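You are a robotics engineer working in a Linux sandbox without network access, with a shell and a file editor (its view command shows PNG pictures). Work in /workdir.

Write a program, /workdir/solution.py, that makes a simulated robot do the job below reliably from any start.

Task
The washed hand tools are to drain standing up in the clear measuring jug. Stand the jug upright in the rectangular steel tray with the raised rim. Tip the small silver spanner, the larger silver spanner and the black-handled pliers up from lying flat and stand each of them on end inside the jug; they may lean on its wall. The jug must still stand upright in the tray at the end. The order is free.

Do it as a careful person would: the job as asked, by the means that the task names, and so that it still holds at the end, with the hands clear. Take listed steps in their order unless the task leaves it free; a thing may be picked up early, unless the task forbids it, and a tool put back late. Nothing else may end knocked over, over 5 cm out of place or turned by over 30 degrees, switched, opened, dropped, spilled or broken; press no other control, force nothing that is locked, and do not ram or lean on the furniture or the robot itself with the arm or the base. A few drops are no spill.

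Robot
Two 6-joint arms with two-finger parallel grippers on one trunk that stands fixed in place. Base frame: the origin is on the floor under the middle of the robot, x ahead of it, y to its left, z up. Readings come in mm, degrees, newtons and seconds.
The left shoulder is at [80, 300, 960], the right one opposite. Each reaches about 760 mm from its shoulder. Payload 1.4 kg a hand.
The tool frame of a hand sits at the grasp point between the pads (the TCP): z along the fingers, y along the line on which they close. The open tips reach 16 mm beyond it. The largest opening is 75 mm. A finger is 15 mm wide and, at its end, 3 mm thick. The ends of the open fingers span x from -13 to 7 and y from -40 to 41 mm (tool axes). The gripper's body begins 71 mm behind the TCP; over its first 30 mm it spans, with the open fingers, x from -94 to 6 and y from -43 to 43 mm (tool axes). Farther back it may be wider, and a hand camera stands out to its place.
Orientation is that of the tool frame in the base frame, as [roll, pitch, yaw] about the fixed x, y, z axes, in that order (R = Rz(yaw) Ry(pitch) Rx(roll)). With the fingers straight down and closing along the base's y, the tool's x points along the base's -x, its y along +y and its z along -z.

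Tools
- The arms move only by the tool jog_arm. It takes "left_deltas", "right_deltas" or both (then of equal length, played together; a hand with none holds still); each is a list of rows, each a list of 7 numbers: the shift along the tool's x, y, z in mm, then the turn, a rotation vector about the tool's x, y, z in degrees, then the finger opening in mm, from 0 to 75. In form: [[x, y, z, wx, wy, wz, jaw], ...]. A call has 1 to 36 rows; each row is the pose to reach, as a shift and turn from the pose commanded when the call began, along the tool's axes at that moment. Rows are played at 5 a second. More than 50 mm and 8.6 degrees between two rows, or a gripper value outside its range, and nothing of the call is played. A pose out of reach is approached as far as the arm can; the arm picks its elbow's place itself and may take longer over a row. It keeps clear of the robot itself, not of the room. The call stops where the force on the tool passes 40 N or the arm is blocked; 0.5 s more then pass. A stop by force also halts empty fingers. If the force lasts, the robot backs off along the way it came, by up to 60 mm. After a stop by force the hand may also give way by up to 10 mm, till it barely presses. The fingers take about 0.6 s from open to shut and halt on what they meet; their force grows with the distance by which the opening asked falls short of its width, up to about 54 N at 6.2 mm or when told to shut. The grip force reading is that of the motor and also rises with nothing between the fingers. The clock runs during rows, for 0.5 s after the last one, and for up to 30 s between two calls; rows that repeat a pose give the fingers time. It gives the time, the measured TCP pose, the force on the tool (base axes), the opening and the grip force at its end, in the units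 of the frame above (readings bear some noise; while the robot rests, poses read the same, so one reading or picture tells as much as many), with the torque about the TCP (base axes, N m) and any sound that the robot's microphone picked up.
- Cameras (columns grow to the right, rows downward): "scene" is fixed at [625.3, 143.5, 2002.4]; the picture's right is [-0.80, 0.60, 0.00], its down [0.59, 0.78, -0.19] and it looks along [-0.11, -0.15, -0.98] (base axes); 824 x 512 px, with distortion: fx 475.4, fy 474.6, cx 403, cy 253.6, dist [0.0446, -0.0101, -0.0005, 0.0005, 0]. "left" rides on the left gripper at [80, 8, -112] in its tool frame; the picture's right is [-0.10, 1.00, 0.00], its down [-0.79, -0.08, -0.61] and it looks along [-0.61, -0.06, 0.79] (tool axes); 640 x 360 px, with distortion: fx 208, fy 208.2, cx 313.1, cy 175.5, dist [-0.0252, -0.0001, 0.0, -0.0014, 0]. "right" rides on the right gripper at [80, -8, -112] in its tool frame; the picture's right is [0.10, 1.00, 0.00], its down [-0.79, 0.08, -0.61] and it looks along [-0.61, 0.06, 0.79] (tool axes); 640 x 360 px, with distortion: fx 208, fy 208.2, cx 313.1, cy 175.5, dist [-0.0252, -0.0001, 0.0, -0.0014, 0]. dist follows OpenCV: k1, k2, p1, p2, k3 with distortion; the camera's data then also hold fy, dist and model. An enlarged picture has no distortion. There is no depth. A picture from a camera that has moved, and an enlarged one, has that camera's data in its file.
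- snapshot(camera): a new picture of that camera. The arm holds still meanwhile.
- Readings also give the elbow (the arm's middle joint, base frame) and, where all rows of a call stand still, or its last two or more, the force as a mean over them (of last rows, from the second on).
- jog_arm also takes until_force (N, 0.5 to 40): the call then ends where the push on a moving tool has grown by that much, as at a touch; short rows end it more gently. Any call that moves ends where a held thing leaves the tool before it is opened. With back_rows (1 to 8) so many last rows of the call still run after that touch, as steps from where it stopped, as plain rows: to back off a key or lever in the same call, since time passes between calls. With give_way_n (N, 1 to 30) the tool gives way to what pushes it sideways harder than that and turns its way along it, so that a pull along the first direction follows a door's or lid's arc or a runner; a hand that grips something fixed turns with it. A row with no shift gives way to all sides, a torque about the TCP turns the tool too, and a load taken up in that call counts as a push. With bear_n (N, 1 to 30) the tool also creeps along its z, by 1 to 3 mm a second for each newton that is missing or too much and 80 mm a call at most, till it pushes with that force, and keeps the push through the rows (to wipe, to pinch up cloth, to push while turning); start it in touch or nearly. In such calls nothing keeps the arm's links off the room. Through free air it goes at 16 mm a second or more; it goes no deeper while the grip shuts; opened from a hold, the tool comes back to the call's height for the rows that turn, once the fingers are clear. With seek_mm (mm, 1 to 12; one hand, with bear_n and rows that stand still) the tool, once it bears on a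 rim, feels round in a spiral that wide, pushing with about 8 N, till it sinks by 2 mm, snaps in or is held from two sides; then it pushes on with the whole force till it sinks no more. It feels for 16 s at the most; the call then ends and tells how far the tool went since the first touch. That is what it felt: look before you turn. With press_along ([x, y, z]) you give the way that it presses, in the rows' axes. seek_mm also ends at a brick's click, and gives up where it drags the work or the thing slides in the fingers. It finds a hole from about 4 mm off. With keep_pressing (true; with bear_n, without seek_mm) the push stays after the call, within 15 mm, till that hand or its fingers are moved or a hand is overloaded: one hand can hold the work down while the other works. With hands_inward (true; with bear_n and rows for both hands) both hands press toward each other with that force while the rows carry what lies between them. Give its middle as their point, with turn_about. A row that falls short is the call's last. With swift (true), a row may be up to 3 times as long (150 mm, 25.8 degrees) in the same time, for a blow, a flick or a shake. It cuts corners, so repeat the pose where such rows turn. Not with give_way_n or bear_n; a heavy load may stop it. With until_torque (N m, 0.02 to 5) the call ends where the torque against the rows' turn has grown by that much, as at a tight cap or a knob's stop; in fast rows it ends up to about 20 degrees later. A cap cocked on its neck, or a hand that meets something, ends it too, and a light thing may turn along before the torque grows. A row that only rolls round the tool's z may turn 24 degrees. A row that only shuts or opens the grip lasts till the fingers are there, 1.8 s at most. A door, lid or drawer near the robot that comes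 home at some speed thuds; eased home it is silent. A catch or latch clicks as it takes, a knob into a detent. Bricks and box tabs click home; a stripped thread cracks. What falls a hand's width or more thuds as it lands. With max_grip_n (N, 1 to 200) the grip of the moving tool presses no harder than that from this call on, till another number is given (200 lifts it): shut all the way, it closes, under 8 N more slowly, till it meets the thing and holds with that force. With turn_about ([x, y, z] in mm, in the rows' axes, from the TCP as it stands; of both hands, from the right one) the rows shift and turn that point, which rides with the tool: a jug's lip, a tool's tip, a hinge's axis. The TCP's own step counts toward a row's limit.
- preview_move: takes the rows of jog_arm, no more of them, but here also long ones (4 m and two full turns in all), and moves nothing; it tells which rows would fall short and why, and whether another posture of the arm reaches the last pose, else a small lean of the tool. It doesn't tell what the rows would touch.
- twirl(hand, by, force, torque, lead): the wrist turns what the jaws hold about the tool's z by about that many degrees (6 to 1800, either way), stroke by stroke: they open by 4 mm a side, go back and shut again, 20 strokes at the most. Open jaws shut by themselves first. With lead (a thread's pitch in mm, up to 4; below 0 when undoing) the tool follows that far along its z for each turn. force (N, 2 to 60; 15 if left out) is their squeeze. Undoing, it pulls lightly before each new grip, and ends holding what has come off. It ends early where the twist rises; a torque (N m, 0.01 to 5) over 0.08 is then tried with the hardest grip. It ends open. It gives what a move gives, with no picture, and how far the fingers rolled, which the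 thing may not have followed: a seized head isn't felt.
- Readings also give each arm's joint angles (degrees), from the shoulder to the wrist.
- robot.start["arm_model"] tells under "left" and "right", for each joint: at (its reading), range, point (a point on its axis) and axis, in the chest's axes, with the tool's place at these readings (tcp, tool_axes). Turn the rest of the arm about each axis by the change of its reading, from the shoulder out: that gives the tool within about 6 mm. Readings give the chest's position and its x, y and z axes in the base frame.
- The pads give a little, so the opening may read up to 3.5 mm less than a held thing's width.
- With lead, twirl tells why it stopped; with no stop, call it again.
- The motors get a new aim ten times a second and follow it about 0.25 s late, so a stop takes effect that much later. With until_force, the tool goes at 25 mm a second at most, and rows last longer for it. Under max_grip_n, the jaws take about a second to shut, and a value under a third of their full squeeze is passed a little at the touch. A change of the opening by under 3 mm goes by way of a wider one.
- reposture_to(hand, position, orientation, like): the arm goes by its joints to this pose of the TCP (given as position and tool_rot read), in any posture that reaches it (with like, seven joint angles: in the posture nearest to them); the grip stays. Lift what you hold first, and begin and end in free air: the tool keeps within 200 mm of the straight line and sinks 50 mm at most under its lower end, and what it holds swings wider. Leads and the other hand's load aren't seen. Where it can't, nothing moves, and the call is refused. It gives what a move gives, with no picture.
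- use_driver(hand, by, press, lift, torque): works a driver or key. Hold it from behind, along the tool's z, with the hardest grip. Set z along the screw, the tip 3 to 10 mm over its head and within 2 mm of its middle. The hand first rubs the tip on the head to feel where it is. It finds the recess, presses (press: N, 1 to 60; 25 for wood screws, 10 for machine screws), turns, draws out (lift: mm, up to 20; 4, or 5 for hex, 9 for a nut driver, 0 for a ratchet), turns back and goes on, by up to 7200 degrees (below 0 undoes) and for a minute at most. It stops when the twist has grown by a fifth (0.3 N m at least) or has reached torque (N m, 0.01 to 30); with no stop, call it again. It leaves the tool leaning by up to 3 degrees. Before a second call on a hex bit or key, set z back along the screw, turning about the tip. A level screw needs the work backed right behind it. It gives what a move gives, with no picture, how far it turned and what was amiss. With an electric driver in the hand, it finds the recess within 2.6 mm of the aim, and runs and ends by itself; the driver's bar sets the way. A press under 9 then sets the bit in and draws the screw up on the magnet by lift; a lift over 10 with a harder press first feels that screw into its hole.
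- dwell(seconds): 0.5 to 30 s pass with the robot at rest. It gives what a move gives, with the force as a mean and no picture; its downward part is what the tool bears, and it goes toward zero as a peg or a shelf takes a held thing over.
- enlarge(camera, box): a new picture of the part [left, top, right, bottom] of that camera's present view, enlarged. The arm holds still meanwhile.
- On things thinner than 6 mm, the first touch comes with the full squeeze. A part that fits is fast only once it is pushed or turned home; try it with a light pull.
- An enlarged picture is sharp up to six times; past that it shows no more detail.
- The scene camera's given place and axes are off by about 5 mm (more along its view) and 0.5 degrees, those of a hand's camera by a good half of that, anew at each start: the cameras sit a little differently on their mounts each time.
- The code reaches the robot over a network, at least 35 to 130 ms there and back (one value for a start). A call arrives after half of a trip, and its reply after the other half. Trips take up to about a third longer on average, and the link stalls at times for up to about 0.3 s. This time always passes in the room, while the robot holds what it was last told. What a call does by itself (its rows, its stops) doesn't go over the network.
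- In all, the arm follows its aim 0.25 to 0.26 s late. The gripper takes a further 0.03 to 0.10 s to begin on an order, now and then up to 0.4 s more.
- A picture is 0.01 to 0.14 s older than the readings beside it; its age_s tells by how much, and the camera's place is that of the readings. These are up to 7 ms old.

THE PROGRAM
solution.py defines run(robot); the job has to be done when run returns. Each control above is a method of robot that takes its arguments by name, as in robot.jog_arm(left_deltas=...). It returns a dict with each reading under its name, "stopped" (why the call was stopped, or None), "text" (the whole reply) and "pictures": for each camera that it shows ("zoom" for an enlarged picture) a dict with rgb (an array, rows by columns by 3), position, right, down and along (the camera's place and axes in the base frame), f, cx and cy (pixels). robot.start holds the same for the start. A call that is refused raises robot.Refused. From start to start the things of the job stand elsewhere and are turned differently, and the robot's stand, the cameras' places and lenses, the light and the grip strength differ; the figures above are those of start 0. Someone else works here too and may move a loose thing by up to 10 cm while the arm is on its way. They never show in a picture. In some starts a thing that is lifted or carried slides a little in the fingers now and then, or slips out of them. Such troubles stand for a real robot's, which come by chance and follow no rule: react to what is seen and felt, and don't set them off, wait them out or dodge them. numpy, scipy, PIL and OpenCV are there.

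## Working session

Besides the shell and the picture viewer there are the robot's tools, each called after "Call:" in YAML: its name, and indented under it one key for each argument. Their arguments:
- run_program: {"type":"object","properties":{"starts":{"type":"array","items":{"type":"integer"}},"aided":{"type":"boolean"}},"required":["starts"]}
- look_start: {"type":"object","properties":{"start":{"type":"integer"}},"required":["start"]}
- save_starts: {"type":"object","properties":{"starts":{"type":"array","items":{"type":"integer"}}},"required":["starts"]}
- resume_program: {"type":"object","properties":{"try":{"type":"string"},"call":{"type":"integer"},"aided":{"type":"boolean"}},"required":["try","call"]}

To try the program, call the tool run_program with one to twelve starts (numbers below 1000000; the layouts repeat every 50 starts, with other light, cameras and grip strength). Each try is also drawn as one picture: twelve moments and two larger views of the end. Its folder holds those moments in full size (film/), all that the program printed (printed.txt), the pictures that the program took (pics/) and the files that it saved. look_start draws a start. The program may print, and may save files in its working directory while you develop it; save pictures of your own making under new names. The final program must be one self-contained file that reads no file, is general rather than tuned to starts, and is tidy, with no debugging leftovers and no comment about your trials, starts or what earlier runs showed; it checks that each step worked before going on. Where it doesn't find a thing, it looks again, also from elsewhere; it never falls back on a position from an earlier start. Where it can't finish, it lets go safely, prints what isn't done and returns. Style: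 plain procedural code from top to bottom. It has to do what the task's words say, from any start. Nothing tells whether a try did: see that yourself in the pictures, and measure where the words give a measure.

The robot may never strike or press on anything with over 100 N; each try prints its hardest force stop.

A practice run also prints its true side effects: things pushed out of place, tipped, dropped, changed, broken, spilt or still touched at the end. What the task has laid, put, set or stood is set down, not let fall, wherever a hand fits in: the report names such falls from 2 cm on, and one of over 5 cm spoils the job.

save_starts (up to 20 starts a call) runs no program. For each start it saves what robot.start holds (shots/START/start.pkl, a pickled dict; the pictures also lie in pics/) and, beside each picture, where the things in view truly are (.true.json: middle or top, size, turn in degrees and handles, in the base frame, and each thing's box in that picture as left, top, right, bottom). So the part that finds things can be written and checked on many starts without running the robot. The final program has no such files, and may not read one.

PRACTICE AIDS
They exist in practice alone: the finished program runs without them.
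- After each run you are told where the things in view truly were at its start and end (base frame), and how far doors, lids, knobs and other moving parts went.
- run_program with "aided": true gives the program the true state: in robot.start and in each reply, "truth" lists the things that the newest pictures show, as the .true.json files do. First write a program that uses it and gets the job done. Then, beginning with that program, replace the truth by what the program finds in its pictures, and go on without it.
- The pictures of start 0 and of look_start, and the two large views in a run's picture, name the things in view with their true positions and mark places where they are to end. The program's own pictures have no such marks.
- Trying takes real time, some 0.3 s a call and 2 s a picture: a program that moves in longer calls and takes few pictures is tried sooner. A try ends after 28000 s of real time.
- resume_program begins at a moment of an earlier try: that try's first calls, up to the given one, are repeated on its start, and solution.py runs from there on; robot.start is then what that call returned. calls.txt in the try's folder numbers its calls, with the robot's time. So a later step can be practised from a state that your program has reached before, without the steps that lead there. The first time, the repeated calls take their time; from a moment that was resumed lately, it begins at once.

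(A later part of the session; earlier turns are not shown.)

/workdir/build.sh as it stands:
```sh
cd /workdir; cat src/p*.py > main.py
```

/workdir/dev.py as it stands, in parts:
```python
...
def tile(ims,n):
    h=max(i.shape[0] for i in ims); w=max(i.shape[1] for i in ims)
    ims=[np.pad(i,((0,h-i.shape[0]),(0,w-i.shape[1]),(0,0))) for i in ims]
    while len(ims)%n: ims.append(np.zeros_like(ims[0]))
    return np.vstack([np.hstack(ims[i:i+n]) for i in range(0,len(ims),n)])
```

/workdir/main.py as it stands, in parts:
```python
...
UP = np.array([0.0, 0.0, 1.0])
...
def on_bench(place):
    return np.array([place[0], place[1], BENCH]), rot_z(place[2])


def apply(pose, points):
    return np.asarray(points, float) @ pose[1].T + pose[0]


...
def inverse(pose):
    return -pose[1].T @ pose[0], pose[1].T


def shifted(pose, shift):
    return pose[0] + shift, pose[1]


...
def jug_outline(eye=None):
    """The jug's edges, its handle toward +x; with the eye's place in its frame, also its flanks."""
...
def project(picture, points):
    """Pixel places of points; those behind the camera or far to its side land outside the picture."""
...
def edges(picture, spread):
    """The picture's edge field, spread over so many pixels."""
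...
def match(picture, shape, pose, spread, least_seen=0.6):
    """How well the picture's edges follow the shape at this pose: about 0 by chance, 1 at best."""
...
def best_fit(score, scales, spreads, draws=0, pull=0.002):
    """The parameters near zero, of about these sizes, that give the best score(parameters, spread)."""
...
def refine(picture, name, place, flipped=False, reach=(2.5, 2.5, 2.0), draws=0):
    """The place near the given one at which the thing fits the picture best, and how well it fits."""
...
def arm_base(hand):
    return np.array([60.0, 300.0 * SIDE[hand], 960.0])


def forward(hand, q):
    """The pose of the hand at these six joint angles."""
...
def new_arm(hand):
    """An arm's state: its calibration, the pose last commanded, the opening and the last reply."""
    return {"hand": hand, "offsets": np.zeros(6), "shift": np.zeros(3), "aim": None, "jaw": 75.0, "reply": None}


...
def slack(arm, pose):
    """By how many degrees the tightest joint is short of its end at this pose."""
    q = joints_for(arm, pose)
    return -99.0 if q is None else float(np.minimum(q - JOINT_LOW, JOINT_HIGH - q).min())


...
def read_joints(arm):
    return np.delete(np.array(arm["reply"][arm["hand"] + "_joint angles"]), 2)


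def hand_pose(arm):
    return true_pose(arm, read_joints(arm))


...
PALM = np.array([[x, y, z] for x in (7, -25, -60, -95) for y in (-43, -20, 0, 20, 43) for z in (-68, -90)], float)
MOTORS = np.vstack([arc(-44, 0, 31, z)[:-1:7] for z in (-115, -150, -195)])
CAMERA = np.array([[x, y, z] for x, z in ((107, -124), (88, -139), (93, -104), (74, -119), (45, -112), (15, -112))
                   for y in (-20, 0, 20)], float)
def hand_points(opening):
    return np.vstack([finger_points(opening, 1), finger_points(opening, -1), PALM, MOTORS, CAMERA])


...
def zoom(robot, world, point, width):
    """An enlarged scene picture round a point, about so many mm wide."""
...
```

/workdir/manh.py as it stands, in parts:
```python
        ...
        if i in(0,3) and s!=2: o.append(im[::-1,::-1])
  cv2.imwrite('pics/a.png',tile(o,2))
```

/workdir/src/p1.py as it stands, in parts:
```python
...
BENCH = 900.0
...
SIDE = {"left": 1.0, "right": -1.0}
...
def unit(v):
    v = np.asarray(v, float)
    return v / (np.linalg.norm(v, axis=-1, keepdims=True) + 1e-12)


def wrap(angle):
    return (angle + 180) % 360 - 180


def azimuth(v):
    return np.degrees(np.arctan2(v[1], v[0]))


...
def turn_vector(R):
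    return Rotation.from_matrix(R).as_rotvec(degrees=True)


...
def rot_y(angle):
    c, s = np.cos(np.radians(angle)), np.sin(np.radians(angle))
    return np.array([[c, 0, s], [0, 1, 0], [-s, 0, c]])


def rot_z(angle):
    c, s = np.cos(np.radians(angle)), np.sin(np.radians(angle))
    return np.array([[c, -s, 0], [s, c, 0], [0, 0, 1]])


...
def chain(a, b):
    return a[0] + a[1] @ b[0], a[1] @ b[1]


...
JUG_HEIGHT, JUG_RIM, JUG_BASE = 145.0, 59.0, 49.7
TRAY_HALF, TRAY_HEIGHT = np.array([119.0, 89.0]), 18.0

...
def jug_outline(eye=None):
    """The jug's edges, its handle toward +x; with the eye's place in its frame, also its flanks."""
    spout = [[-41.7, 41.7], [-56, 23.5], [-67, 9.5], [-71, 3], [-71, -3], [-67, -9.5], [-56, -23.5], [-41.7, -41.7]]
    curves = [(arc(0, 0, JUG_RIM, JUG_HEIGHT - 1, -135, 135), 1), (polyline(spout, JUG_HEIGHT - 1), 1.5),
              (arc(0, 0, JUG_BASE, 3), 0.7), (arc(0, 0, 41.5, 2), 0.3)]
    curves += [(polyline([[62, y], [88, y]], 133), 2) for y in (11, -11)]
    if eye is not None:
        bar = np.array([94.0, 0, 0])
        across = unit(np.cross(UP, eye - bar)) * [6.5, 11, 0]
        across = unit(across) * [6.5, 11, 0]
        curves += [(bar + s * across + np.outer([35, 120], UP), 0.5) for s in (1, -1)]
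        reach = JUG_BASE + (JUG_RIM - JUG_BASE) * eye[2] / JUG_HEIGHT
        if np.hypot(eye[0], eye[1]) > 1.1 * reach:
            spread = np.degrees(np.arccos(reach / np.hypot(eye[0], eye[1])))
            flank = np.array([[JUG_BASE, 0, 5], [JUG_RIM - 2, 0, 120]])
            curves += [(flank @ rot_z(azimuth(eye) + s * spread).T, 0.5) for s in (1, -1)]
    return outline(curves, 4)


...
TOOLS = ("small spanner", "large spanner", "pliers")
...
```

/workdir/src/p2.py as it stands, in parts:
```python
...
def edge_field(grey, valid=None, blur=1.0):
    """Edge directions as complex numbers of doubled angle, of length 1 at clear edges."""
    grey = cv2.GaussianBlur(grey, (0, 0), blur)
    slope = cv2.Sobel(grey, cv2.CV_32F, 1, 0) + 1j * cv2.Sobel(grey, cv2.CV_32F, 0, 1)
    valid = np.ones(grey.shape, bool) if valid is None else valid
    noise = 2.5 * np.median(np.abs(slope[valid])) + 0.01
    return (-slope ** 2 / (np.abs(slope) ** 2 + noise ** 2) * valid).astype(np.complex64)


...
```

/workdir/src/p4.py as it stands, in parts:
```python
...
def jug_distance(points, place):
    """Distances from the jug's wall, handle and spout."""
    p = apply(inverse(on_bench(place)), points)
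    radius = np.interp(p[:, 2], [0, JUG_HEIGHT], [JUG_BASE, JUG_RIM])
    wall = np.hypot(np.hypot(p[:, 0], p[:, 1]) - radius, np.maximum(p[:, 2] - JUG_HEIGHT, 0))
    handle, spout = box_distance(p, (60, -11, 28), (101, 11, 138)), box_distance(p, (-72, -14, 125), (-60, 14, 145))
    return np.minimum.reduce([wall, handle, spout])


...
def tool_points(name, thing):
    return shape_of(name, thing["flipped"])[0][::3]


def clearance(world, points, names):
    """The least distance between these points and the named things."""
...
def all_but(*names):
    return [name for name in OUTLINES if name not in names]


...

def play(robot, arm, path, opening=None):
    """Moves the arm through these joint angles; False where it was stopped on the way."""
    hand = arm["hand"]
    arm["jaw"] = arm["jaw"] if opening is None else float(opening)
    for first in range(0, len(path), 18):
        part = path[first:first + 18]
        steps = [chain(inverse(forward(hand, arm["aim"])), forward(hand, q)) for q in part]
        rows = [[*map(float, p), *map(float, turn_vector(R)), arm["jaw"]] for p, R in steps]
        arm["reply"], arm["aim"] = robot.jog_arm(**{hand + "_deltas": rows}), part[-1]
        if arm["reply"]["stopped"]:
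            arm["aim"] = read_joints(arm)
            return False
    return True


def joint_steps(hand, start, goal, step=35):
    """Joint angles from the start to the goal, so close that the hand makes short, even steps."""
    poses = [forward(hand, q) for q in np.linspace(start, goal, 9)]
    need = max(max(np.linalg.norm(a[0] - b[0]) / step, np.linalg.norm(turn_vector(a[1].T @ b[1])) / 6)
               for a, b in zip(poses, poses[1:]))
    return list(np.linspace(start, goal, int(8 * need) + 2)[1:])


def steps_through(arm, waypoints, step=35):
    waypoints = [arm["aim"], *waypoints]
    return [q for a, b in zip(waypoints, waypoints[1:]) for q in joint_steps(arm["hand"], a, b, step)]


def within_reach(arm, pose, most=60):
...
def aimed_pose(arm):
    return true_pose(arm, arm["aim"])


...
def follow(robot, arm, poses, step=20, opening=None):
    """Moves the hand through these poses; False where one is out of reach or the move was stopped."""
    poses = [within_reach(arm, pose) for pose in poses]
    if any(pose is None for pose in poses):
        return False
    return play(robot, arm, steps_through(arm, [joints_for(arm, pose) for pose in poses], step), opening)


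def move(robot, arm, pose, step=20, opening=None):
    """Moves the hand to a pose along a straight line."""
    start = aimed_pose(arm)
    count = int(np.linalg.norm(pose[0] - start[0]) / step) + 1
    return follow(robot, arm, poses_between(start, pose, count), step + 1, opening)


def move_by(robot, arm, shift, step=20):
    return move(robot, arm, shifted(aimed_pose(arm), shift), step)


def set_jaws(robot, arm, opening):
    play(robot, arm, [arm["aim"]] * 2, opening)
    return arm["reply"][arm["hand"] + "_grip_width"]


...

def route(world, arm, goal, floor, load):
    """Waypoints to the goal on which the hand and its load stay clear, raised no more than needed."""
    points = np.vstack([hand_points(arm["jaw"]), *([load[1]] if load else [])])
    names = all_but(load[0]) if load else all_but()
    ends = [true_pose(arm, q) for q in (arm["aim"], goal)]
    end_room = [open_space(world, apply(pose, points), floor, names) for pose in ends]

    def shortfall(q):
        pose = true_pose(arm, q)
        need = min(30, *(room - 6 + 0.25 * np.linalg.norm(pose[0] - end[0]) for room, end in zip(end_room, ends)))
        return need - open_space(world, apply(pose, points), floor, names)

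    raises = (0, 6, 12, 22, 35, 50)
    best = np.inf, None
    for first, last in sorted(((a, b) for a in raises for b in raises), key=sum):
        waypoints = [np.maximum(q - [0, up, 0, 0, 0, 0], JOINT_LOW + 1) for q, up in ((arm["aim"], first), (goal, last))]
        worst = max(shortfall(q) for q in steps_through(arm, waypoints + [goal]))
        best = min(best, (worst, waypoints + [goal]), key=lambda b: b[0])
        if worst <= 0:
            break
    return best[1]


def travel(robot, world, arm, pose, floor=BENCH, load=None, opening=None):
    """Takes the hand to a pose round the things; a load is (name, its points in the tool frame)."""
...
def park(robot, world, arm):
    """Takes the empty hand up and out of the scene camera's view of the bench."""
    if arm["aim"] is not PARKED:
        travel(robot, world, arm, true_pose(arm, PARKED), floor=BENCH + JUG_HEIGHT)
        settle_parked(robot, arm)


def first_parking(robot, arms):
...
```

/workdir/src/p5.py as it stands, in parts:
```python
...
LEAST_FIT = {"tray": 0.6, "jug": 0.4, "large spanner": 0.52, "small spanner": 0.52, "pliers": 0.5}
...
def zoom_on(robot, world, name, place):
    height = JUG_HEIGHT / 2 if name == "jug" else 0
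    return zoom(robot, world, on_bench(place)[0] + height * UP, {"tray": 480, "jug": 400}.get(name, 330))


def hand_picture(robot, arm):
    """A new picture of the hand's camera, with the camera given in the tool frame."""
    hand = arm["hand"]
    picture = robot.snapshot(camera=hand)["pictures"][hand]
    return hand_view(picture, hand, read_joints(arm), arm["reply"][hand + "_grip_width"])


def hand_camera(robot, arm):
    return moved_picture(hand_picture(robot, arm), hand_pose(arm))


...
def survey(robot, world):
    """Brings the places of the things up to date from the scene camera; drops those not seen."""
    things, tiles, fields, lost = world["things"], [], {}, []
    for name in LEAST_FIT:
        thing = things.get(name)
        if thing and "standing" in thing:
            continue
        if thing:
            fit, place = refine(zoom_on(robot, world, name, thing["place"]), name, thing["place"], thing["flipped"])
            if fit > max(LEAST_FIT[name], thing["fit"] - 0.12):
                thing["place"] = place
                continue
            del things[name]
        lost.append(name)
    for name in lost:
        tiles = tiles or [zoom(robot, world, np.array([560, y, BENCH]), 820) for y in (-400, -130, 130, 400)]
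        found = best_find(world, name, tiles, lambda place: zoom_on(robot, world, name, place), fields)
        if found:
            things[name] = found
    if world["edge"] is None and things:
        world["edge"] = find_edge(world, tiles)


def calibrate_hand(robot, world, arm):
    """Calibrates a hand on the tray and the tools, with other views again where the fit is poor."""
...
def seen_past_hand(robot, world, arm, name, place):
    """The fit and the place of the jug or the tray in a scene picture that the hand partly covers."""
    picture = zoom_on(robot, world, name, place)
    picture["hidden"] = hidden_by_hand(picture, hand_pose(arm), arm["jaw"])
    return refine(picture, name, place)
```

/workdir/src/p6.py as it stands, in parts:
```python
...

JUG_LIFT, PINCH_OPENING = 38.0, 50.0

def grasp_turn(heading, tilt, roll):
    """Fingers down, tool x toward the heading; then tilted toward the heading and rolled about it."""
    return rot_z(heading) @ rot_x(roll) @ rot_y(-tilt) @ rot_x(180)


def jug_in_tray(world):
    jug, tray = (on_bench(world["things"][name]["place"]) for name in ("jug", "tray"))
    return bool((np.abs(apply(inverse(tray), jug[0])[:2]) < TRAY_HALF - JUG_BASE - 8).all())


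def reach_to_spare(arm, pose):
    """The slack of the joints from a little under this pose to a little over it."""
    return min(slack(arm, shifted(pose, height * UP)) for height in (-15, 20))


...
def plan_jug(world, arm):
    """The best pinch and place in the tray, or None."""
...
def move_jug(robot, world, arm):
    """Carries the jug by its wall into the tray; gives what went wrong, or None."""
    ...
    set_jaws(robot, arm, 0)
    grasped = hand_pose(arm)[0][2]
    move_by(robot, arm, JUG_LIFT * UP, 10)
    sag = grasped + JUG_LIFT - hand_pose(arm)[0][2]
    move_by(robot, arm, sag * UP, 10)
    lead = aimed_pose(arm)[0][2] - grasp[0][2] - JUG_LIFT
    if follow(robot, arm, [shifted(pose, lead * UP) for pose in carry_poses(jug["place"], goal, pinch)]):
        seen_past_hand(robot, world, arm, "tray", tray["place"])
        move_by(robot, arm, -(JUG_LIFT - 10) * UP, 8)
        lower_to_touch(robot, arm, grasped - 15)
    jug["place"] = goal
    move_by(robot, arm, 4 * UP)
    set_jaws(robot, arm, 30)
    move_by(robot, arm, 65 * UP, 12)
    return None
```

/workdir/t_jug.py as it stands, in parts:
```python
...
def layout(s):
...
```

```bash
cd /workdir && cat runs/010_start0/pics/056_zoom.json; echo; cat runs/010_start0/pics/018_right.json; echo; cat >> dev.py <<'E'
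import json
def load(f):
    j=json.load(open(f[:-4]+'.json')); p={k:(np.array(v) if isinstance(v,list) else v) for k,v in j.items()}
    p['rgb']=cv2.imread(f)[...,::-1].copy(); return p
E
python3 - <<'E'
s=open('src/p2.py').read()
s=s.replace('''    noise = 2.5 * np.median(np.abs(slope[valid])) + 0.01
    return (-slope ** 2 / (np.abs(slope) ** 2 + noise ** 2) * valid).astype(np.complex64)
''','''    size = np.abs(slope).astype(np.float32)
    nearby = cv2.resize(cv2.medianBlur(size[::6, ::6].copy(), 5), size.shape[::-1])
    noise = 2.5 * np.minimum(nearby, np.median(size[valid])) + 0.008
    return (-slope ** 2 / (size ** 2 + noise ** 2) * valid).astype(np.complex64)
''')
open('src/p2.py','w').write(s)
E
python3 t_find.py 'runs/00[69]_*/data.pkl' | cut -c1-260; sh build.sh; echo; python3 t_find.py 'runs/00[69]_*/data.pkl' | cut -c1-260
```

```text
{"position": [625.3, 143.5, 2002.4], "right": [-0.7986, 0.6019, 0.0], "down": [0.5914, 0.7847, -0.1858], "along": [-0.1119, -0.1484, -0.9826], "f": 1896.4, "cx": 427.9, "cy": 162.0, "age_s": 0.042}
{"position": [456.4, -168.3, 1228.9], "right": [-0.6226, -0.5998, -0.5024], "down": [-0.7631, 0.3236, 0.5595], "along": [-0.173, 0.7318, -0.6592], "f": 208.0, "cx": 313.1, "cy": 175.5, "fy": 208.2, "dist": [-0.0252, -0.0001, 0.0, -0.0014, 0], "model": "radial", "age_s": 0.038}
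start0 sm #1 0.50/0.58 0.83 [-2.2 -4.8 -0.1] | la #0 0.58/0.39 0.82 [-1.6 -3.8 0.6] | pl #0 0.64/0.34 0.75 [-0.1 -5.9 -0.2] | tr #0 0.82/0.52 0.85 [ 2.2 -7.5 0.4] | ju #0 0.49/0.28 0.59 [ 3.9 -8.7 0.5] 2.5
start2 sm #0 0.64/0.61 0.74 [-12.9 -4.7 -2.2] | la #0 0.72/0.36 0.80 [-12.3 -4.1 -0.2] | pl #0 0.58/0.32 0.71 [-12.4 -5.8  0.6] | tr #0 0.75/0.38 0.91 [-12.6 -4.1 -0.4] | ju #0 0.50/0.26 0.66 [-15.2 -3.2 -0.1] 2.4
start9 sm #1 0.56/0.64 0.72 [-10.8 -11.8  0.5] | la #0 0.68/0.40 0.82 [-12.1 -9.6  0.6] | pl #0 0.64/0.33 0.71 [-11.5 -9.7  0. ] | tr #0 0.82/0.46 0.91 [-10.7 -7.8  0.6] | ju #0 0.47/0.32 0.66 [-8.6 -7.1 -0.6] 2.2
start11 sm #1 0.58/0.65 0.71 [ 7.5 -0.3 0.1] | la #0 0.65/0.40 0.69 [ 7.6 -1.  0.9] | pl #0 0.60/0.37 0.72 [ 6.9 1.7 -0.2] | tr #0 0.84/0.44 0.92 [ 6.3 2.1 -0. ] | ju #0 0.51/0.27 0.70 [ 5.1 3.5 -0.3] 2.6
start54 sm #1 0.60/0.65 0.83 [ 5.9 -2.  0.9] | la #0 0.62/0.40 0.72 [ 6.8 -2.6 0.2] | pl #0 0.62/0.33 0.77 [4.6 0.4 0.2] | tr #0 0.73/0.45 0.90 [7. 0.3 0.1] | ju #0 0.46/0.26 0.61 [ 7.9 3.9 -0.5] 2.7
start66 sm #1 0.58/0.63 0.68 [ 4.3 -9.  0.8] | la #0 0.73/0.44 0.70 [ 3.7 -8.3 -0.7] | pl #0 0.61/0.36 0.76 [ 4.6 -9.4 -0.1] | tr #0 0.78/0.38 0.93 [ 5.9 -7.1 -0.1] | ju #0 0.55/0.26 0.66 [ 4.9 -4.4 0.4] 2.7

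start0 sm #1 0.50/0.58 0.83 [-2.2 -4.8 -0.1] | la #0 0.58/0.40 0.82 [-1.6 -3.8 0.6] | pl #0 0.64/0.34 0.75 [-0.1 -6. -0.1] | tr #0 0.82/0.52 0.85 [ 2.2 -7.5 0.4] | ju #0 0.52/0.29 0.61 [ 3.9 -8.7 0.5] 2.5
start2 sm #0 0.64/0.61 0.74 [-12.9 -4.7 -2.2] | la #0 0.72/0.36 0.80 [-12.3 -4.1 -0.2] | pl #0 0.58/0.33 0.71 [-12.4 -5.8  0.6] | tr #0 0.75/0.38 0.91 [-12.6 -4.1 -0.4] | ju #0 0.53/0.26 0.67 [-15.2 -3.3 -0. ] 2.4
start9 sm #1 0.56/0.64 0.72 [-10.8 -11.7  0.5] | la #0 0.68/0.40 0.82 [-12.1 -9.7  0.7] | pl #0 0.64/0.33 0.71 [-11.5 -9.7  0. ] | tr #0 0.82/0.46 0.91 [-10.7 -7.9  0.6] | ju #0 0.49/0.32 0.67 [-8.6 -7.2 -0.6] 2.3
start11 sm #1 0.58/0.65 0.71 [ 7.5 -0.3 0.1] | la #0 0.65/0.40 0.69 [ 7.6 -1.1 0.9] | pl #0 0.60/0.38 0.72 [ 6.9 1.7 -0.2] | tr #0 0.84/0.44 0.92 [ 6.3 2.1 -0. ] | ju #0 0.54/0.28 0.71 [ 5.1 3.5 -0.3] 2.3
start54 sm #1 0.60/0.65 0.83 [ 5.9 -2.  0.9] | la #0 0.62/0.40 0.72 [ 6.8 -2.5 0.2] | pl #0 0.62/0.33 0.77 [4.6 0.4 0.2] | tr #0 0.73/0.45 0.90 [7. 0.3 0.1] | ju #0 0.48/0.26 0.63 [ 7.9 3.9 -0.4] 2.2
start66 sm #1 0.58/0.63 0.69 [ 4.3 -9.  0.8] | la #0 0.73/0.44 0.70 [ 3.7 -8.4 -0.7] | pl #0 0.61/0.36 0.77 [ 4.6 -9.4 -0.1] | tr #0 0.78/0.38 0.93 [ 5.9 -7.1 -0.1] | ju #0 0.59/0.27 0.67 [ 4.9 -4.4 0.4] 2.2
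```

```bash
cd /workdir && cat > t_jt.py <<'E'
from dev import load,tile,cv2
from main import *
import glob
np.set_printoptions(precision=1,suppress=True)
ims=[]
for s,k,pl in ((0,-12,[532.7,10.6,33.6]),(8,-3,[586.1,-12.4,229.1]),(9,-1,[638.8,3.7,315.4])):
    p=load(sorted(glob.glob(f'runs/010_start{s}/pics/*zoom.png'))[k]); pl=np.array(pl)
    f,pl=refine(p,'jug',pl); sh=jug_outline(apply(inverse(on_bench(pl)),p['position']))
    print(f,pl,[round(best_fit(lambda x,sp:match(p,sh,shifted(on_bench(pl+x),z*UP),sp),(2,2,2),(3,1))[1],2) for z in (0,2,4,6)])
    im=cv2.cvtColor((np.abs(edges(p,1))*255).astype(np.uint8),cv2.COLOR_GRAY2BGR)
    for u in project(p,apply(on_bench(pl),sh[0])): cv2.circle(im,tuple(u.round().astype(int)),1,(0,0,255),-1)
    ims.append(im[:,150:700])
cv2.imwrite('pics/a.png',tile(ims,3))
E
python3 t_jt.py
```

```text
0.5426386706901457 [532.9  10.7  32.9] [0.54, 0.53, 0.52, 0.53]
0.5324753633227496 [586.1 -12.3 229.1] [0.53, 0.54, 0.54, 0.53]
0.5618379746488732 [639.1   3.6 315.5] [0.56, 0.56, 0.56, 0.55]
```

View /workdir/pics/a.png

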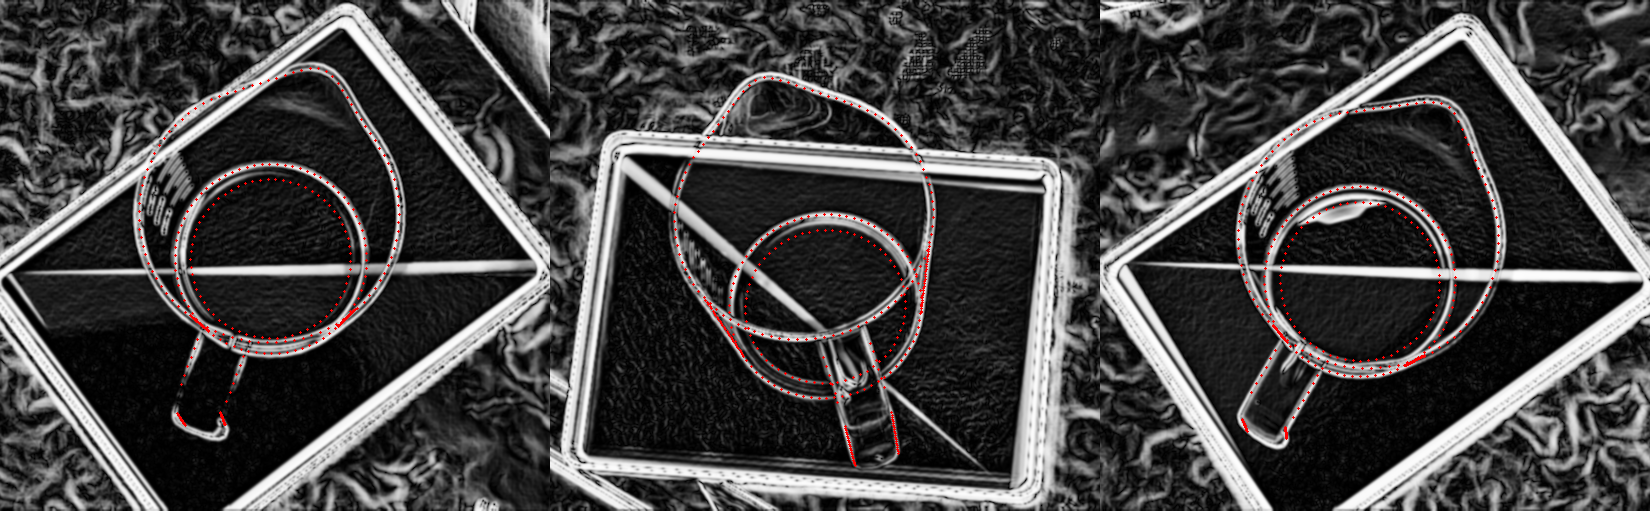

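```bash
cd /workdir && python3 - <<'E'
s=open('src/p1.py').read()
s=s.replace('''TRAY_HALF, TRAY_HEIGHT = np.array([119.0, 89.0]), 18.0''','''JUG_FLOOR = 4.0
TRAY_HALF, TRAY_HEIGHT, TRAY_FLOOR = np.array([119.0, 89.0]), 18.0, 4.0''')
s=s.replace('''        across = unit(np.cross(UP, eye - bar)) * [6.5, 11, 0]
        across = unit(across) * [6.5, 11, 0]
''','''        section = np.array([6.5, 11, 0])
        across = section * unit(section * np.cross(UP, eye - bar))
''')
open('src/p1.py','w').write(s)

s=open('src/p4.py').read()
s=s.replace('''    """Distances from the jug's wall, handle and spout."""
    p = apply(inverse(on_bench(place)), points)
''','''    """Distances from the jug's wall, handle and spout."""
    p = apply(inverse(on_bench(place)), points) - TRAY_FLOOR * UP
''')
a=s.index('def play('); b=s.index('def joint_steps(')
s=s[:a]+'''def eased(start, path):
    """The same path with shorter steps at its ends, so that the soft joints swing less."""
    speeds = np.minimum(1, np.minimum(np.arange(1, len(path) + 5), np.arange(len(path) + 4, 0, -1)) / 5)
    along = np.cumsum(speeds) / speeds.sum() * len(path)
    return np.stack([np.interp(along, np.arange(len(path) + 1), joint) for joint in np.vstack([start, path]).T], 1)


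def play(robot, arm, path, opening=None):
    """Moves the arm through these joint angles; False where it was stopped on the way."""
    hand = arm["hand"]
    arm["jaw"] = arm["jaw"] if opening is None else float(opening)
    while len(path):
        back = inverse(forward(hand, arm["aim"]))
        turned = [np.linalg.norm(turn_vector(back[1] @ forward(hand, q)[1])) > 130 for q in path[:32]]
        count = (turned + [True]).index(True)
        part, path = eased(arm["aim"], path[:count]) if count > 1 else path[:1], path[count:]
        steps = [chain(back, forward(hand, q)) for q in part]
        rows = [[*map(float, p), *map(float, turn_vector(R)), arm["jaw"]] for p, R in steps]
        arm["reply"], arm["aim"] = robot.jog_arm(**{hand + "_deltas": rows}), part[-1]
        if arm["reply"]["stopped"]:
            arm["aim"] = read_joints(arm)
            return False
    return True


'''+s[b:]
s=s.replace('''    waypoints = [arm["aim"], *waypoints]
    return [q for a, b in zip(waypoints, waypoints[1:]) for q in joint_steps(arm["hand"], a, b, step)]
''','''    waypoints = [arm["aim"], *waypoints]
    legs = [(a, b) for a, b in zip(waypoints, waypoints[1:]) if np.abs(a - b).max() > 0.01]
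    return [q for a, b in legs for q in joint_steps(arm["hand"], a, b, step)] or [waypoints[-1]]
''')
a=s.index('def set_jaws('); b=s.index('def route(')
s=s[:a]+'''def grip_width(arm):
    return arm["reply"][arm["hand"] + "_grip_width"]


def set_jaws(robot, arm, opening):
    play(robot, arm, [arm["aim"]], opening)


def lag(arm):
    """Where the hand is, counted from where it was told to be."""
    return hand_pose(arm)[0] - aimed_pose(arm)[0]


def lower_to_touch(robot, arm, lowest, press=8.0):
    """Goes down in short steps till the hand stays so far above its command; False where it felt nothing."""
    heights = [hand_pose(arm)[0][2]]
    while heights[-1] > lowest and len(heights) < 30:
        if not move_by(robot, arm, -4 * UP):
            return False
        heights.append(hand_pose(arm)[0][2])
        if len(heights) > 2 and heights[-3] - heights[-1] < 3 and lag(arm)[2] > press:
            return True
    return False


'''+s[b:]
open('src/p4.py','w').write(s)

s=open('src/p5.py').read()
s=s.replace('arm["reply"][hand + "_grip_width"])','grip_width(arm))')
s=s.replace('''            fit, place = refine(zoom_on(robot, world, name, thing["place"]), name, thing["place"], thing["flipped"])
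            if fit > max(LEAST_FIT[name], thing["fit"] - 0.12):
''','''            picture = zoom_on(robot, world, name, thing["place"])
            fit, place = refine(picture, name, thing["place"], thing["flipped"], (5, 5, 4), 300)
            if fit > max(LEAST_FIT[name], thing["fit"] - 0.1 if name in TOOLS else 0):
''')
open('src/p5.py','w').write(s)

s=open('src/p6.py').read()
s=s.replace('''        move_by(robot, arm, -(JUG_LIFT - 10) * UP, 8)
        lower_to_touch(robot, arm, grasped - 15)
    jug["place"] = goal
    move_by(robot, arm, 4 * UP)
''','''        move_by(robot, arm, (grasped + 14 - hand_pose(arm)[0][2]) * UP, 6)
        lower_to_touch(robot, arm, grasped - 15, press=5)
    jug["place"] = goal
''')
s=s.replace('JUG_LIFT, PINCH_OPENING = 38.0, 50.0','JUG_LIFT, PINCH_OPENING = 40.0, 50.0')
open('src/p6.py','w').write(s)
E
cat > src/p7.py <<'E'
# ---------------------------------------------------------------- planning for the tools

ENDS = {"small spanner": [(-70.5, 0), (71, 0)], "large spanner": [(-87, 0), (87, 0)], "pliers": [(-90, 12), (87, 0)]}
# Where to grip a tool that is to be stood up: x, y and the direction toward the end that goes down.
END_GRIPS = {"small spanner": [(-44, 0, 0), (40, 0, 180)], "large spanner": [(-55, 0, 0), (48, 0, 180)],
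             "pliers": [(-62, 38.2, -4), (-62, -18, -4)]}
MIDDLE_GRIPS = {"small spanner": [(-25, 0, 0), (0, 0, 0), (25, 0, 0)], "large spanner": [(-35, 0, 0), (0, 0, 0), (35, 0, 0)],
                "pliers": [(-40, 32.8, -20), (-40, -17.7, 4)]}
GRIP_SECTION = {"small spanner": (11, 4), "large spanner": (15, 5), "pliers": (10, 13)}
SECTOR = {"small spanner": 60, "large spanner": -60, "pliers": 10}
OPENING, HOVER = 38.0, 45.0


def fingertips(opening):
    return np.array([[x, side * (opening / 2 + d), 16] for x in (-5, 6.5) for side in (1, -1) for d in (0, 3)])


def make_grip(name, flipped, site, tilt, roll):
    """The hand's pose in the tool's frame, the lower fingertip on the bench, and the tool's foot and top."""
    mirror = -1 if flipped else 1
    width, height = GRIP_SECTION[name]
    R = grasp_turn(mirror * site[2], tilt, roll)
    position = np.array([site[0], mirror * site[1], height / 2]) - R @ [0, 0, 14]
    slide = unit(UP - R[:, 1] * R[2, 1])
    position -= slide * apply((position, R), fingertips(width))[:, 2].min() / slide[2]
    top, foot = (np.array([x, mirror * y, height / 2]) for x, y in ENDS[name][::1 if abs(site[2]) < 90 else -1])
    return {"pose": (position, R), "foot": foot, "top": top, "tilt": tilt, "roll": roll}


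def grip_choices(name, flipped, to_stand):
    """All grips on a tool: near an end to stand it up, or anywhere to lay it down elsewhere."""
    rolls = (0, 12, -12, 22, -22, 30, -30, 36, -36, 42, -42) if name == "pliers" else (0,)
    if to_stand:
        sites, tilts = END_GRIPS[name], (0, 8, 16, 24) if name == "pliers" else (12, 18, 24, 30)
    else:
        sites = [(x, y, direction + back) for x, y, direction in MIDDLE_GRIPS[name] for back in (0, 180)]
        tilts = (-38, -30, -20, -10, 0, 10, 20)
    grips = [make_grip(name, flipped, site, tilt, roll) for site in sites for tilt in tilts for roll in rolls]
    return [grip for grip in grips if apply(grip["pose"], np.vstack([PALM, CAMERA]))[:, 2].min() > 14]


def room_at_bench(world, arm, name, pose, opening):
    """What the joints and the hand have to spare with the fingertips on the bench; not above 0 if they don't fit."""
    spare = min(8, *(slack(arm, shifted(pose, height * UP)) - 1 for height in (-18, 10)))
    if spare <= 0:
        return spare
    points = apply(pose, hand_points(opening))
    return min(spare, clearance(world, points, all_but(name)) - 3, clearance(world, points, ["jug"]) - 15,
               apply(pose, fingertips(opening))[:, 0].min() - world["edge"] + 2)


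def ranked_grips(world, arm, name, place, choices):
    """The grips that the hand can take on a tool at this place, as (merit, grip), best first."""
    found = []
    for grip in choices:
        spare = room_at_bench(world, arm, name, chain(on_bench(place), grip["pose"]), OPENING)
        if spare > 0:
            found.append((spare - 0.1 * abs(grip["tilt"] - 22) - 0.2 * abs(grip["roll"]), grip))
    return sorted(found, key=lambda item: -item[0])


def standing_pose(world, grip, heading, lean, ahead, height):
    """The pose of a tool over the jug's floor, its foot so far ahead of the middle, leaning forward."""
    up = unit(grip["top"] - grip["foot"])
    R = rot_z(heading) @ rot_y(lean) @ np.array([-UP, np.cross(up, -UP), up])
    foot = on_bench(world["things"]["jug"]["place"])[0] + rot_z(heading) @ [ahead, 0, TRAY_FLOOR + JUG_FLOOR + height]
    return foot - R @ grip["foot"], R


def way_in(world, arm, name, grip, heading, lean, ahead):
    """The tool's poses from above the jug down to its floor, as upright as the arm allows; or None."""
    points, hand = tool_points(name, world["things"][name]), apply(grip["pose"], hand_points(20))
    poses = []
    for height in range(0, 181, 20):
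        while True:
            pose = standing_pose(world, grip, heading, lean, ahead * (1 - height / 180), height)
            room = clearance(world, apply(pose, points), ["jug"])
            if slack(arm, chain(pose, grip["pose"])) > 1.5 and (room > min(height / 4, 18) or lean <= 0):
                break
            lean -= 3
            if lean < -40:
                return None
        if min(room, clearance(world, apply(pose, hand), ["jug"])) < min(3 + height / 6, 14):
            return None
        poses.append(pose)
    return poses[::-1]


def plan_standing(world, arm, name, grip):
    """The tool's poses on its way to lean on a free part of the jug's wall, or None."""
    points, hand = tool_points(name, world["things"][name]), apply(grip["pose"], hand_points(32))
    tips = len(hand) - len(PALM) - len(MOTORS) - len(CAMERA)
    others = [other for other in TOOLS if other != name]
    outward = azimuth(on_bench(world["things"]["jug"]["place"])[0] - arm_base(arm["hand"]))
    options = []
    for aside in range(-75, 76, 15):
        for ahead in (18, 8, -4, -16):
            for lean in range(30, 7, -2):
                pose = standing_pose(world, grip, outward + aside, lean, ahead, 0)
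                tool, held = apply(pose, points), apply(pose, hand)
                if min(clearance(world, tool, ["jug"]), clearance(world, held[:tips], ["jug"])) < 6:
                    continue
                spare = min(8, reach_to_spare(arm, chain(pose, grip["pose"])) - 2,
                            clearance(world, held[tips:], ["jug", "tray"]) - 10)
                apart = min(15, clearance(world, np.vstack([tool, held]), others))
                if spare > 0:
                    merit = spare + 0.6 * apart - 0.05 * abs(aside - SECTOR[name]) - 0.25 * abs(lean - 15)
                    options.append((merit, outward + aside, lean, ahead))
                break
    for _, heading, lean, ahead in sorted(options, reverse=True):
        poses = way_in(world, arm, name, grip, heading, lean, ahead)
        if poses:
            return poses
    return None


def plan_pick(world, arm, name):
    """A grip with which the tool can be taken where it lies and stood in the jug, or None."""
    thing = world["things"][name]
    for _, grip in ranked_grips(world, arm, name, thing["place"], grip_choices(name, thing["flipped"], True))[:5]:
        if plan_standing(world, arm, name, grip):
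            return grip
    return None


def lies_free(world, name, place, margin):
    points = apply(on_bench(place), tool_points(name, world["things"][name]))
    return points[:, 0].min() > world["edge"] + 8 and clearance(world, points, all_but(name)) > margin


def plan_relay(world, arm, name):
    """A grip, and a place nearby to lay the tool so that it can then be gripped for the jug; or None."""
    thing = world["things"][name]
    grips = ranked_grips(world, arm, name, thing["place"], grip_choices(name, thing["flipped"], False))
    choices = [grip for grip in grip_choices(name, thing["flipped"], True) if abs(grip["roll"]) < 15]
    places = [np.array([x, y, yaw]) for x in world["edge"] + np.arange(40, 200, 25)
              for y in SIDE[arm["hand"]] * np.arange(130, 480, 55) for yaw in range(0, 360, 15)]
    places.sort(key=lambda p: np.linalg.norm(p[:2] - thing["place"][:2]) + abs(wrap(p[2] - thing["place"][2])))
    for least in (5, 2):
        for place in places if grips else []:
            usable = (grip for _, grip in grips[:12]
                      if room_at_bench(world, arm, name, chain(on_bench(place), grip["pose"]), OPENING) > 2)
            if lies_free(world, name, place, 4 * least):
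                then = ranked_grips(world, arm, name, place, choices)
                grip = next(usable, None) if then and then[0][0] > least else None
                if grip:
                    return grip, place
    return None


def plan_rake(world, arm, name):
    """Hand poses that draw a far tool nearer with the tips of the open fingers, and its new place; or None."""
    thing = world["things"][name]
    place = thing["place"]
    pull = place[2] + 90 * np.sign(wrap(azimuth(arm_base(arm["hand"]) - on_bench(place)[0]) - place[2]))
    frame = on_bench(np.r_[place[:2], pull])
    outline_points = apply(inverse(frame), apply(on_bench(place), tool_points(name, thing)))
    behind = outline_points[np.abs(outline_points[:, 1]) < 50, 0].min()
    choices = grip_choices(name, thing["flipped"], True)
    best = -np.inf, None
    for tilt in (20, 28, 34, 40, 45):
        R = grasp_turn(0, -tilt, 0)
        rake = np.array([behind, 0, 0]) - R @ [6.5, 0, 16] - np.array([4 * np.tan(np.radians(tilt)), 0, 0]), R
        start = chain(frame, shifted(rake, [-14, 0, 0]))
        if room_at_bench(world, arm, name, start, 75) <= 0:
            continue
        for distance in range(10, 200, 10):
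            end = np.r_[apply(frame, [distance, 0, 0])[:2], place[2]]
            finish = chain(frame, shifted(rake, [distance, 0, 0]))
            if not lies_free(world, name, end, 8) or room_at_bench(world, arm, name, finish, 75) <= 0:
                break
            then = ranked_grips(world, arm, name, end, choices)
            merit = then[0][0] - 0.01 * distance if then else 0.02 * distance - 20
            if distance > 20 and merit > best[0]:
                best = merit, (start, finish, end)
        break
    return best[1]


E
cat > src/p8.py <<'E'
# ---------------------------------------------------------------- handling the tools

def holding(arm):
    return grip_width(arm) > 4


def hover_over(robot, world, arm, name, pose, opening):
    """Hovers over a pose at a tool and looks; gives the pose as the hand's camera corrects it, or None."""
    thing = world["things"][name]
    if not travel(robot, world, arm, shifted(pose, HOVER * UP), opening=opening):
        return None
    fit, place = refine(hand_camera(robot, arm), name, thing["place"], thing["flipped"], (4, 4, 1.5), 200)
    if fit < 0.2:
        return None
    return chain(on_bench(place), chain(inverse(on_bench(thing["place"])), pose))


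def touch_bench(robot, arm, pose):
    """Brings the fingertips down onto the bench at this pose and presses lightly."""
    above = pose[0][2] - apply(pose, fingertips(arm["jaw"]))[:, 2].min() + BENCH + 10 - pose[0][2]
    if not move(robot, arm, shifted(pose, above * UP), 8):
        return False
    move_by(robot, arm, -lag(arm) * [1, 1, 0])
    return lower_to_touch(robot, arm, pose[0][2] - 16, press=11)


def pick_up(robot, world, arm, name, grip):
    """Takes a tool off the bench; gives what went wrong, or None."""
    pose = hover_over(robot, world, arm, name, chain(on_bench(world["things"][name]["place"]), grip["pose"]), OPENING)
    if pose is None:
        return f"the {name} is no longer where it was seen"
    if touch_bench(robot, arm, pose):
        for opening in (28, 20, 0) if grip["roll"] else (0,):
            set_jaws(robot, arm, opening)
    if arm["jaw"] == 0 and holding(arm):
        move(robot, arm, shifted(pose, 40 * UP), 8)
    if arm["jaw"] == 0 and holding(arm):
        return None
    move(robot, arm, shifted(pose, HOVER * UP), 10, OPENING)
    return f"the fingers missed the {name}"


def load_of(world, name, grip):
    return name, apply(inverse(grip["pose"]), tool_points(name, world["things"][name]))


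def lay_down(robot, world, arm, name, grip, place):
    pose = chain(on_bench(place), grip["pose"])
    travel(robot, world, arm, shifted(pose, 35 * UP), load=load_of(world, name, grip))
    if holding(arm):
        world["things"][name]["place"] = place
        touch_bench(robot, arm, pose)
    set_jaws(robot, arm, 30)
    move(robot, arm, shifted(pose, HOVER * UP), 10)


def rake(robot, world, arm, name, start, finish, end):
    """Draws a tool toward the robot; gives what went wrong, or None."""
    seen = hover_over(robot, world, arm, name, start, 75)
    if seen is None:
        return f"the {name} is no longer where it was seen"
    if touch_bench(robot, arm, seen):
        move_by(robot, arm, finish[0] - start[0], 8)
        world["things"][name]["place"] = end
    move_by(robot, arm, HOVER * UP + 15 * unit(start[0] - finish[0]), 10)
    return None


def stand_in_jug(robot, world, arm, name, grip):
    """Stands the held tool in the jug and lets go; gives what went wrong, or None."""
    poses = plan_standing(world, arm, name, grip)
    path = [chain(pose, grip["pose"]) for pose in poses]
    travel(robot, world, arm, path[0], load=load_of(world, name, grip))
    if not holding(arm):
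        return f"the {name} slipped out of the fingers"
    seen_past_hand(robot, world, arm, "jug", world["things"]["jug"]["place"])
    follow(robot, arm, path[1:-1], 10)
    move(robot, arm, shifted(path[-1], 12 * UP - lag(arm) * [1, 1, 0]), 6)
    lower_to_touch(robot, arm, path[-1][0][2] - 16, press=6)
    world["things"][name]["standing"] = poses[-1]
    set_jaws(robot, arm, grip_width(arm) + 14)
    move_by(robot, arm, -28 * path[-1][1][:, 2], 6)
    move_by(robot, arm, 70 * UP, 12)
    return None


def next_move_on(robot, world, arm, name):
    """Stands a tool in the jug or, where it lies badly for that, moves it to a better place first."""
    grip = plan_pick(world, arm, name)
    if grip:
        return pick_up(robot, world, arm, name, grip) or stand_in_jug(robot, world, arm, name, grip)
    relay = plan_relay(world, arm, name)
    if relay:
        return pick_up(robot, world, arm, name, relay[0]) or lay_down(robot, world, arm, name, *relay)
    stroke = plan_rake(world, arm, name)
    if stroke:
        return rake(robot, world, arm, name, *stroke)
    return f"the {name} is out of reach"


E
cat > src/p9.py <<'E'
def run(robot):
    world = {"scene": robot.start["pictures"]["scene"], "things": {}, "edge": None}
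    arms = {hand: new_arm(hand) for hand in SIDE}
    first_parking(robot, arms)
    survey(robot, world)
    calibrate_hand(robot, world, arms["right"])
    calibrate_hand(robot, world, arms["left"])
    for _ in range(10):
        waiting = [name for name in TOOLS if name in world["things"] and "standing" not in world["things"][name]]
        if not jug_in_tray(world):
            arm = arms["right"]
            trouble = move_jug(robot, world, arm)
        elif waiting:
            arm = arms["left"]
            trouble = next_move_on(robot, world, arm, waiting[0])
        else:
            break
        if trouble:
            print(trouble)
        park(robot, world, arm)
        survey(robot, world)
E
sh build.sh
cat > t_tools.py <<'E'
from t_jug import *
for s in map(int,sys.argv[1:]):
    w=layout(s); a=new_arm('left'); w['things']['jug']['place']=plan_jug(w,new_arm('right'))[1]; o=[]
    for n in TOOLS:
        t=time.time(); d=n[:2]+':'
        for it in range(4):
            g=plan_pick(w,a,n)
            if g:
                P=plan_standing(w,a,n,g); up=[p[1]@unit(g['top']-g['foot']) for p in (P[0],P[-1])]; w['things'][n]['standing']=P[-1]
                j=on_bench(w['things']['jug']['place'])[0]; out=azimuth(j-arm_base('left'))
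                ah=np.hypot(*(apply(P[-1],g['foot'])-j)[:2]); lean0=np.degrees(np.arccos(up[0][2]))*np.sign(up[0][:2]@up[1][:2])
                d+=f"a{g['tilt']}b{g['roll']} az{wrap(azimuth(up[1])-out):.0f} lean{lean0:.0f}>{np.degrees(np.arccos(up[1][2])):.0f} f{ah:.0f}"; break
            r=plan_relay(w,a,n)
            if r: d+=f"RELAY(a{r[0]['tilt']}b{r[0]['roll']} {np.linalg.norm(r[1][:2]-w['things'][n]['place'][:2]):.0f},{wrap(r[1][2]-w['things'][n]['place'][2]):.0f}) "; w['things'][n]['place']=r[1]; continue
            r=plan_rake(w,a,n)
            if r: d+=f"RAKE({np.linalg.norm(r[2][:2]-w['things'][n]['place'][:2]):.0f}) "; w['things'][n]['place']=r[2]; continue
            d+='FAIL'; break
        o.append(d+f' {time.time()-t:.0f}s')
    print(s,' | '.join(o),flush=True)
E
(python3 t_tools.py $(seq 0 9) > /tmp/a & python3 t_tools.py $(seq 10 19) > /tmp/b; wait; cat /tmp/a /tmp/b)
```

```text
0 sm:a24b0 az15 lean0>18 f8 0s | la:a24b0 az-15 lean-2>16 f8 0s | pl:RELAY(a-20b12 29,54) a24b12 az0 lean-4>14 f16 0s
1 sm:a24b0 az60 lean-18>18 f8 0s | la:RELAY(a0b0 30,-40) a24b0 az-45 lean-8>10 f18 0s | pl:a24b0 az-15 lean2>14 f16 0s
2 sm:RELAY(a0b0 5,-19) RELAY(a20b0 0,0) RELAY(a20b0 0,0) RELAY(a20b0 0,0)  1s | la:a12b0 az-30 lean-4>14 f8 0s | pl:a24b-12 az-15 lean-8>10 f4 0s
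3 sm:RELAY(a20b0 111,-10) RELAY(a20b0 0,0) RELAY(a20b0 0,0) RELAY(a20b0 0,0)  1s | la:RAKE(80) RELAY(a20b0 27,7) RELAY(a20b0 0,0) RELAY(a20b0 0,0)  1s | pl:RELAY(a-10b42 216,-9) a16b-12 az-15 lean-10>8 f4 0s
4 sm:a24b0 az30 lean-6>12 f18 0s | la:RELAY(a10b0 36,-6) a12b0 az-45 lean-5>10 f18 0s | pl:a24b-12 az-15 lean-4>14 f16 0s
5 sm:RELAY(a10b0 30,-23) a30b0 az45 lean-6>18 f8 0s | la:a12b0 az-60 lean-8>10 f18 0s | pl:a8b-12 az15 lean11>14 f16 0s
6 sm:a18b0 az60 lean-11>28 f16 0s | la:a18b0 az-15 lean7>10 f18 0s | pl:RELAY(a-20b0 87,13) a24b0 az0 lean2>14 f16 0s
7 sm:a24b0 az45 lean-6>18 f8 0s | la:a24b0 az-15 lean0>24 f16 0s | pl:RELAY(a20b22 73,-28) a24b0 az0 lean-1>14 f16 1s
8 sm:a12b0 az0 lean6>24 f4 0s | la:FAIL 0s | pl:a8b42 az60 lean-4>8 f18 0s
9 sm:RAKE(70) RELAY(a20b0 27,-1) RELAY(a20b0 0,0) RELAY(a20b0 0,0)  1s | la:FAIL 0s | pl:a8b42 az60 lean-11>16 f4 0s
10 sm:RELAY(a20b0 23,8) RELAY(a20b0 0,0) RELAY(a20b0 0,0) RELAY(a20b0 0,0)  1s | la:RAKE(40) FAIL 0s | pl:a16b-42 az-15 lean-8>10 f16 0s
11 sm:a24b0 az45 lean-6>18 f8 0s | la:RELAY(a20b0 25,13) a24b0 az-15 lean0>24 f16 0s | pl:a24b12 az0 lean-1>14 f16 0s
12 sm:a24b0 az30 lean0>18 f8 0s | la:RELAY(a-20b0 93,37) a24b0 az-45 lean-11>10 f18 0s | pl:RELAY(a10b-12 41,30) a24b12 az45 lean-4>14 f16 1s
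13 sm:RELAY(a0b0 9,-69) a24b0 az45 lean-5>22 f4 0s | la:a24b0 az-15 lean1>10 f18 0s | pl:a8b0 az15 lean11>14 f16 0s
14 sm:RELAY(a0b0 8,40) a24b0 az60 lean-18>18 f8 0s | la:a12b0 az-60 lean-8>10 f18 0s | pl:a24b-22 az15 lean-7>14 f16 0s
15 sm:a24b0 az45 lean-6>18 f8 0s | la:RELAY(a0b0 6,33) a24b0 az-45 lean-11>10 f18 0s | pl:a16b22 az0 lean4>10 f16 0s
16 sm:a24b0 az45 lean-3>18 f8 0s | la:a24b0 az-15 lean3>24 f16 0s | pl:a16b36 az60 lean8>8 f16 0s
17 sm:a24b0 az0 lean-3>12 f18 0s | la:a12b0 az-30 lean-2>16 f8 0s | pl:a16b12 az0 lean-4>14 f16 0s
18 sm:a24b0 az45 lean-5>22 f4 0s | la:RELAY(a20b0 33,-3) a12b0 az-15 lean10>10 f18 0s | pl:a24b-22 az15 lean-7>14 f16 0s
19 sm:RELAY(a20b0 23,-4) RELAY(a20b0 0,0) RELAY(a20b0 0,0) RELAY(a20b0 0,0)  1s | la:a12b0 az-15 lean-5>10 f18 0s | pl:a16b-36 az-15 lean-8>10 f16 0s
```

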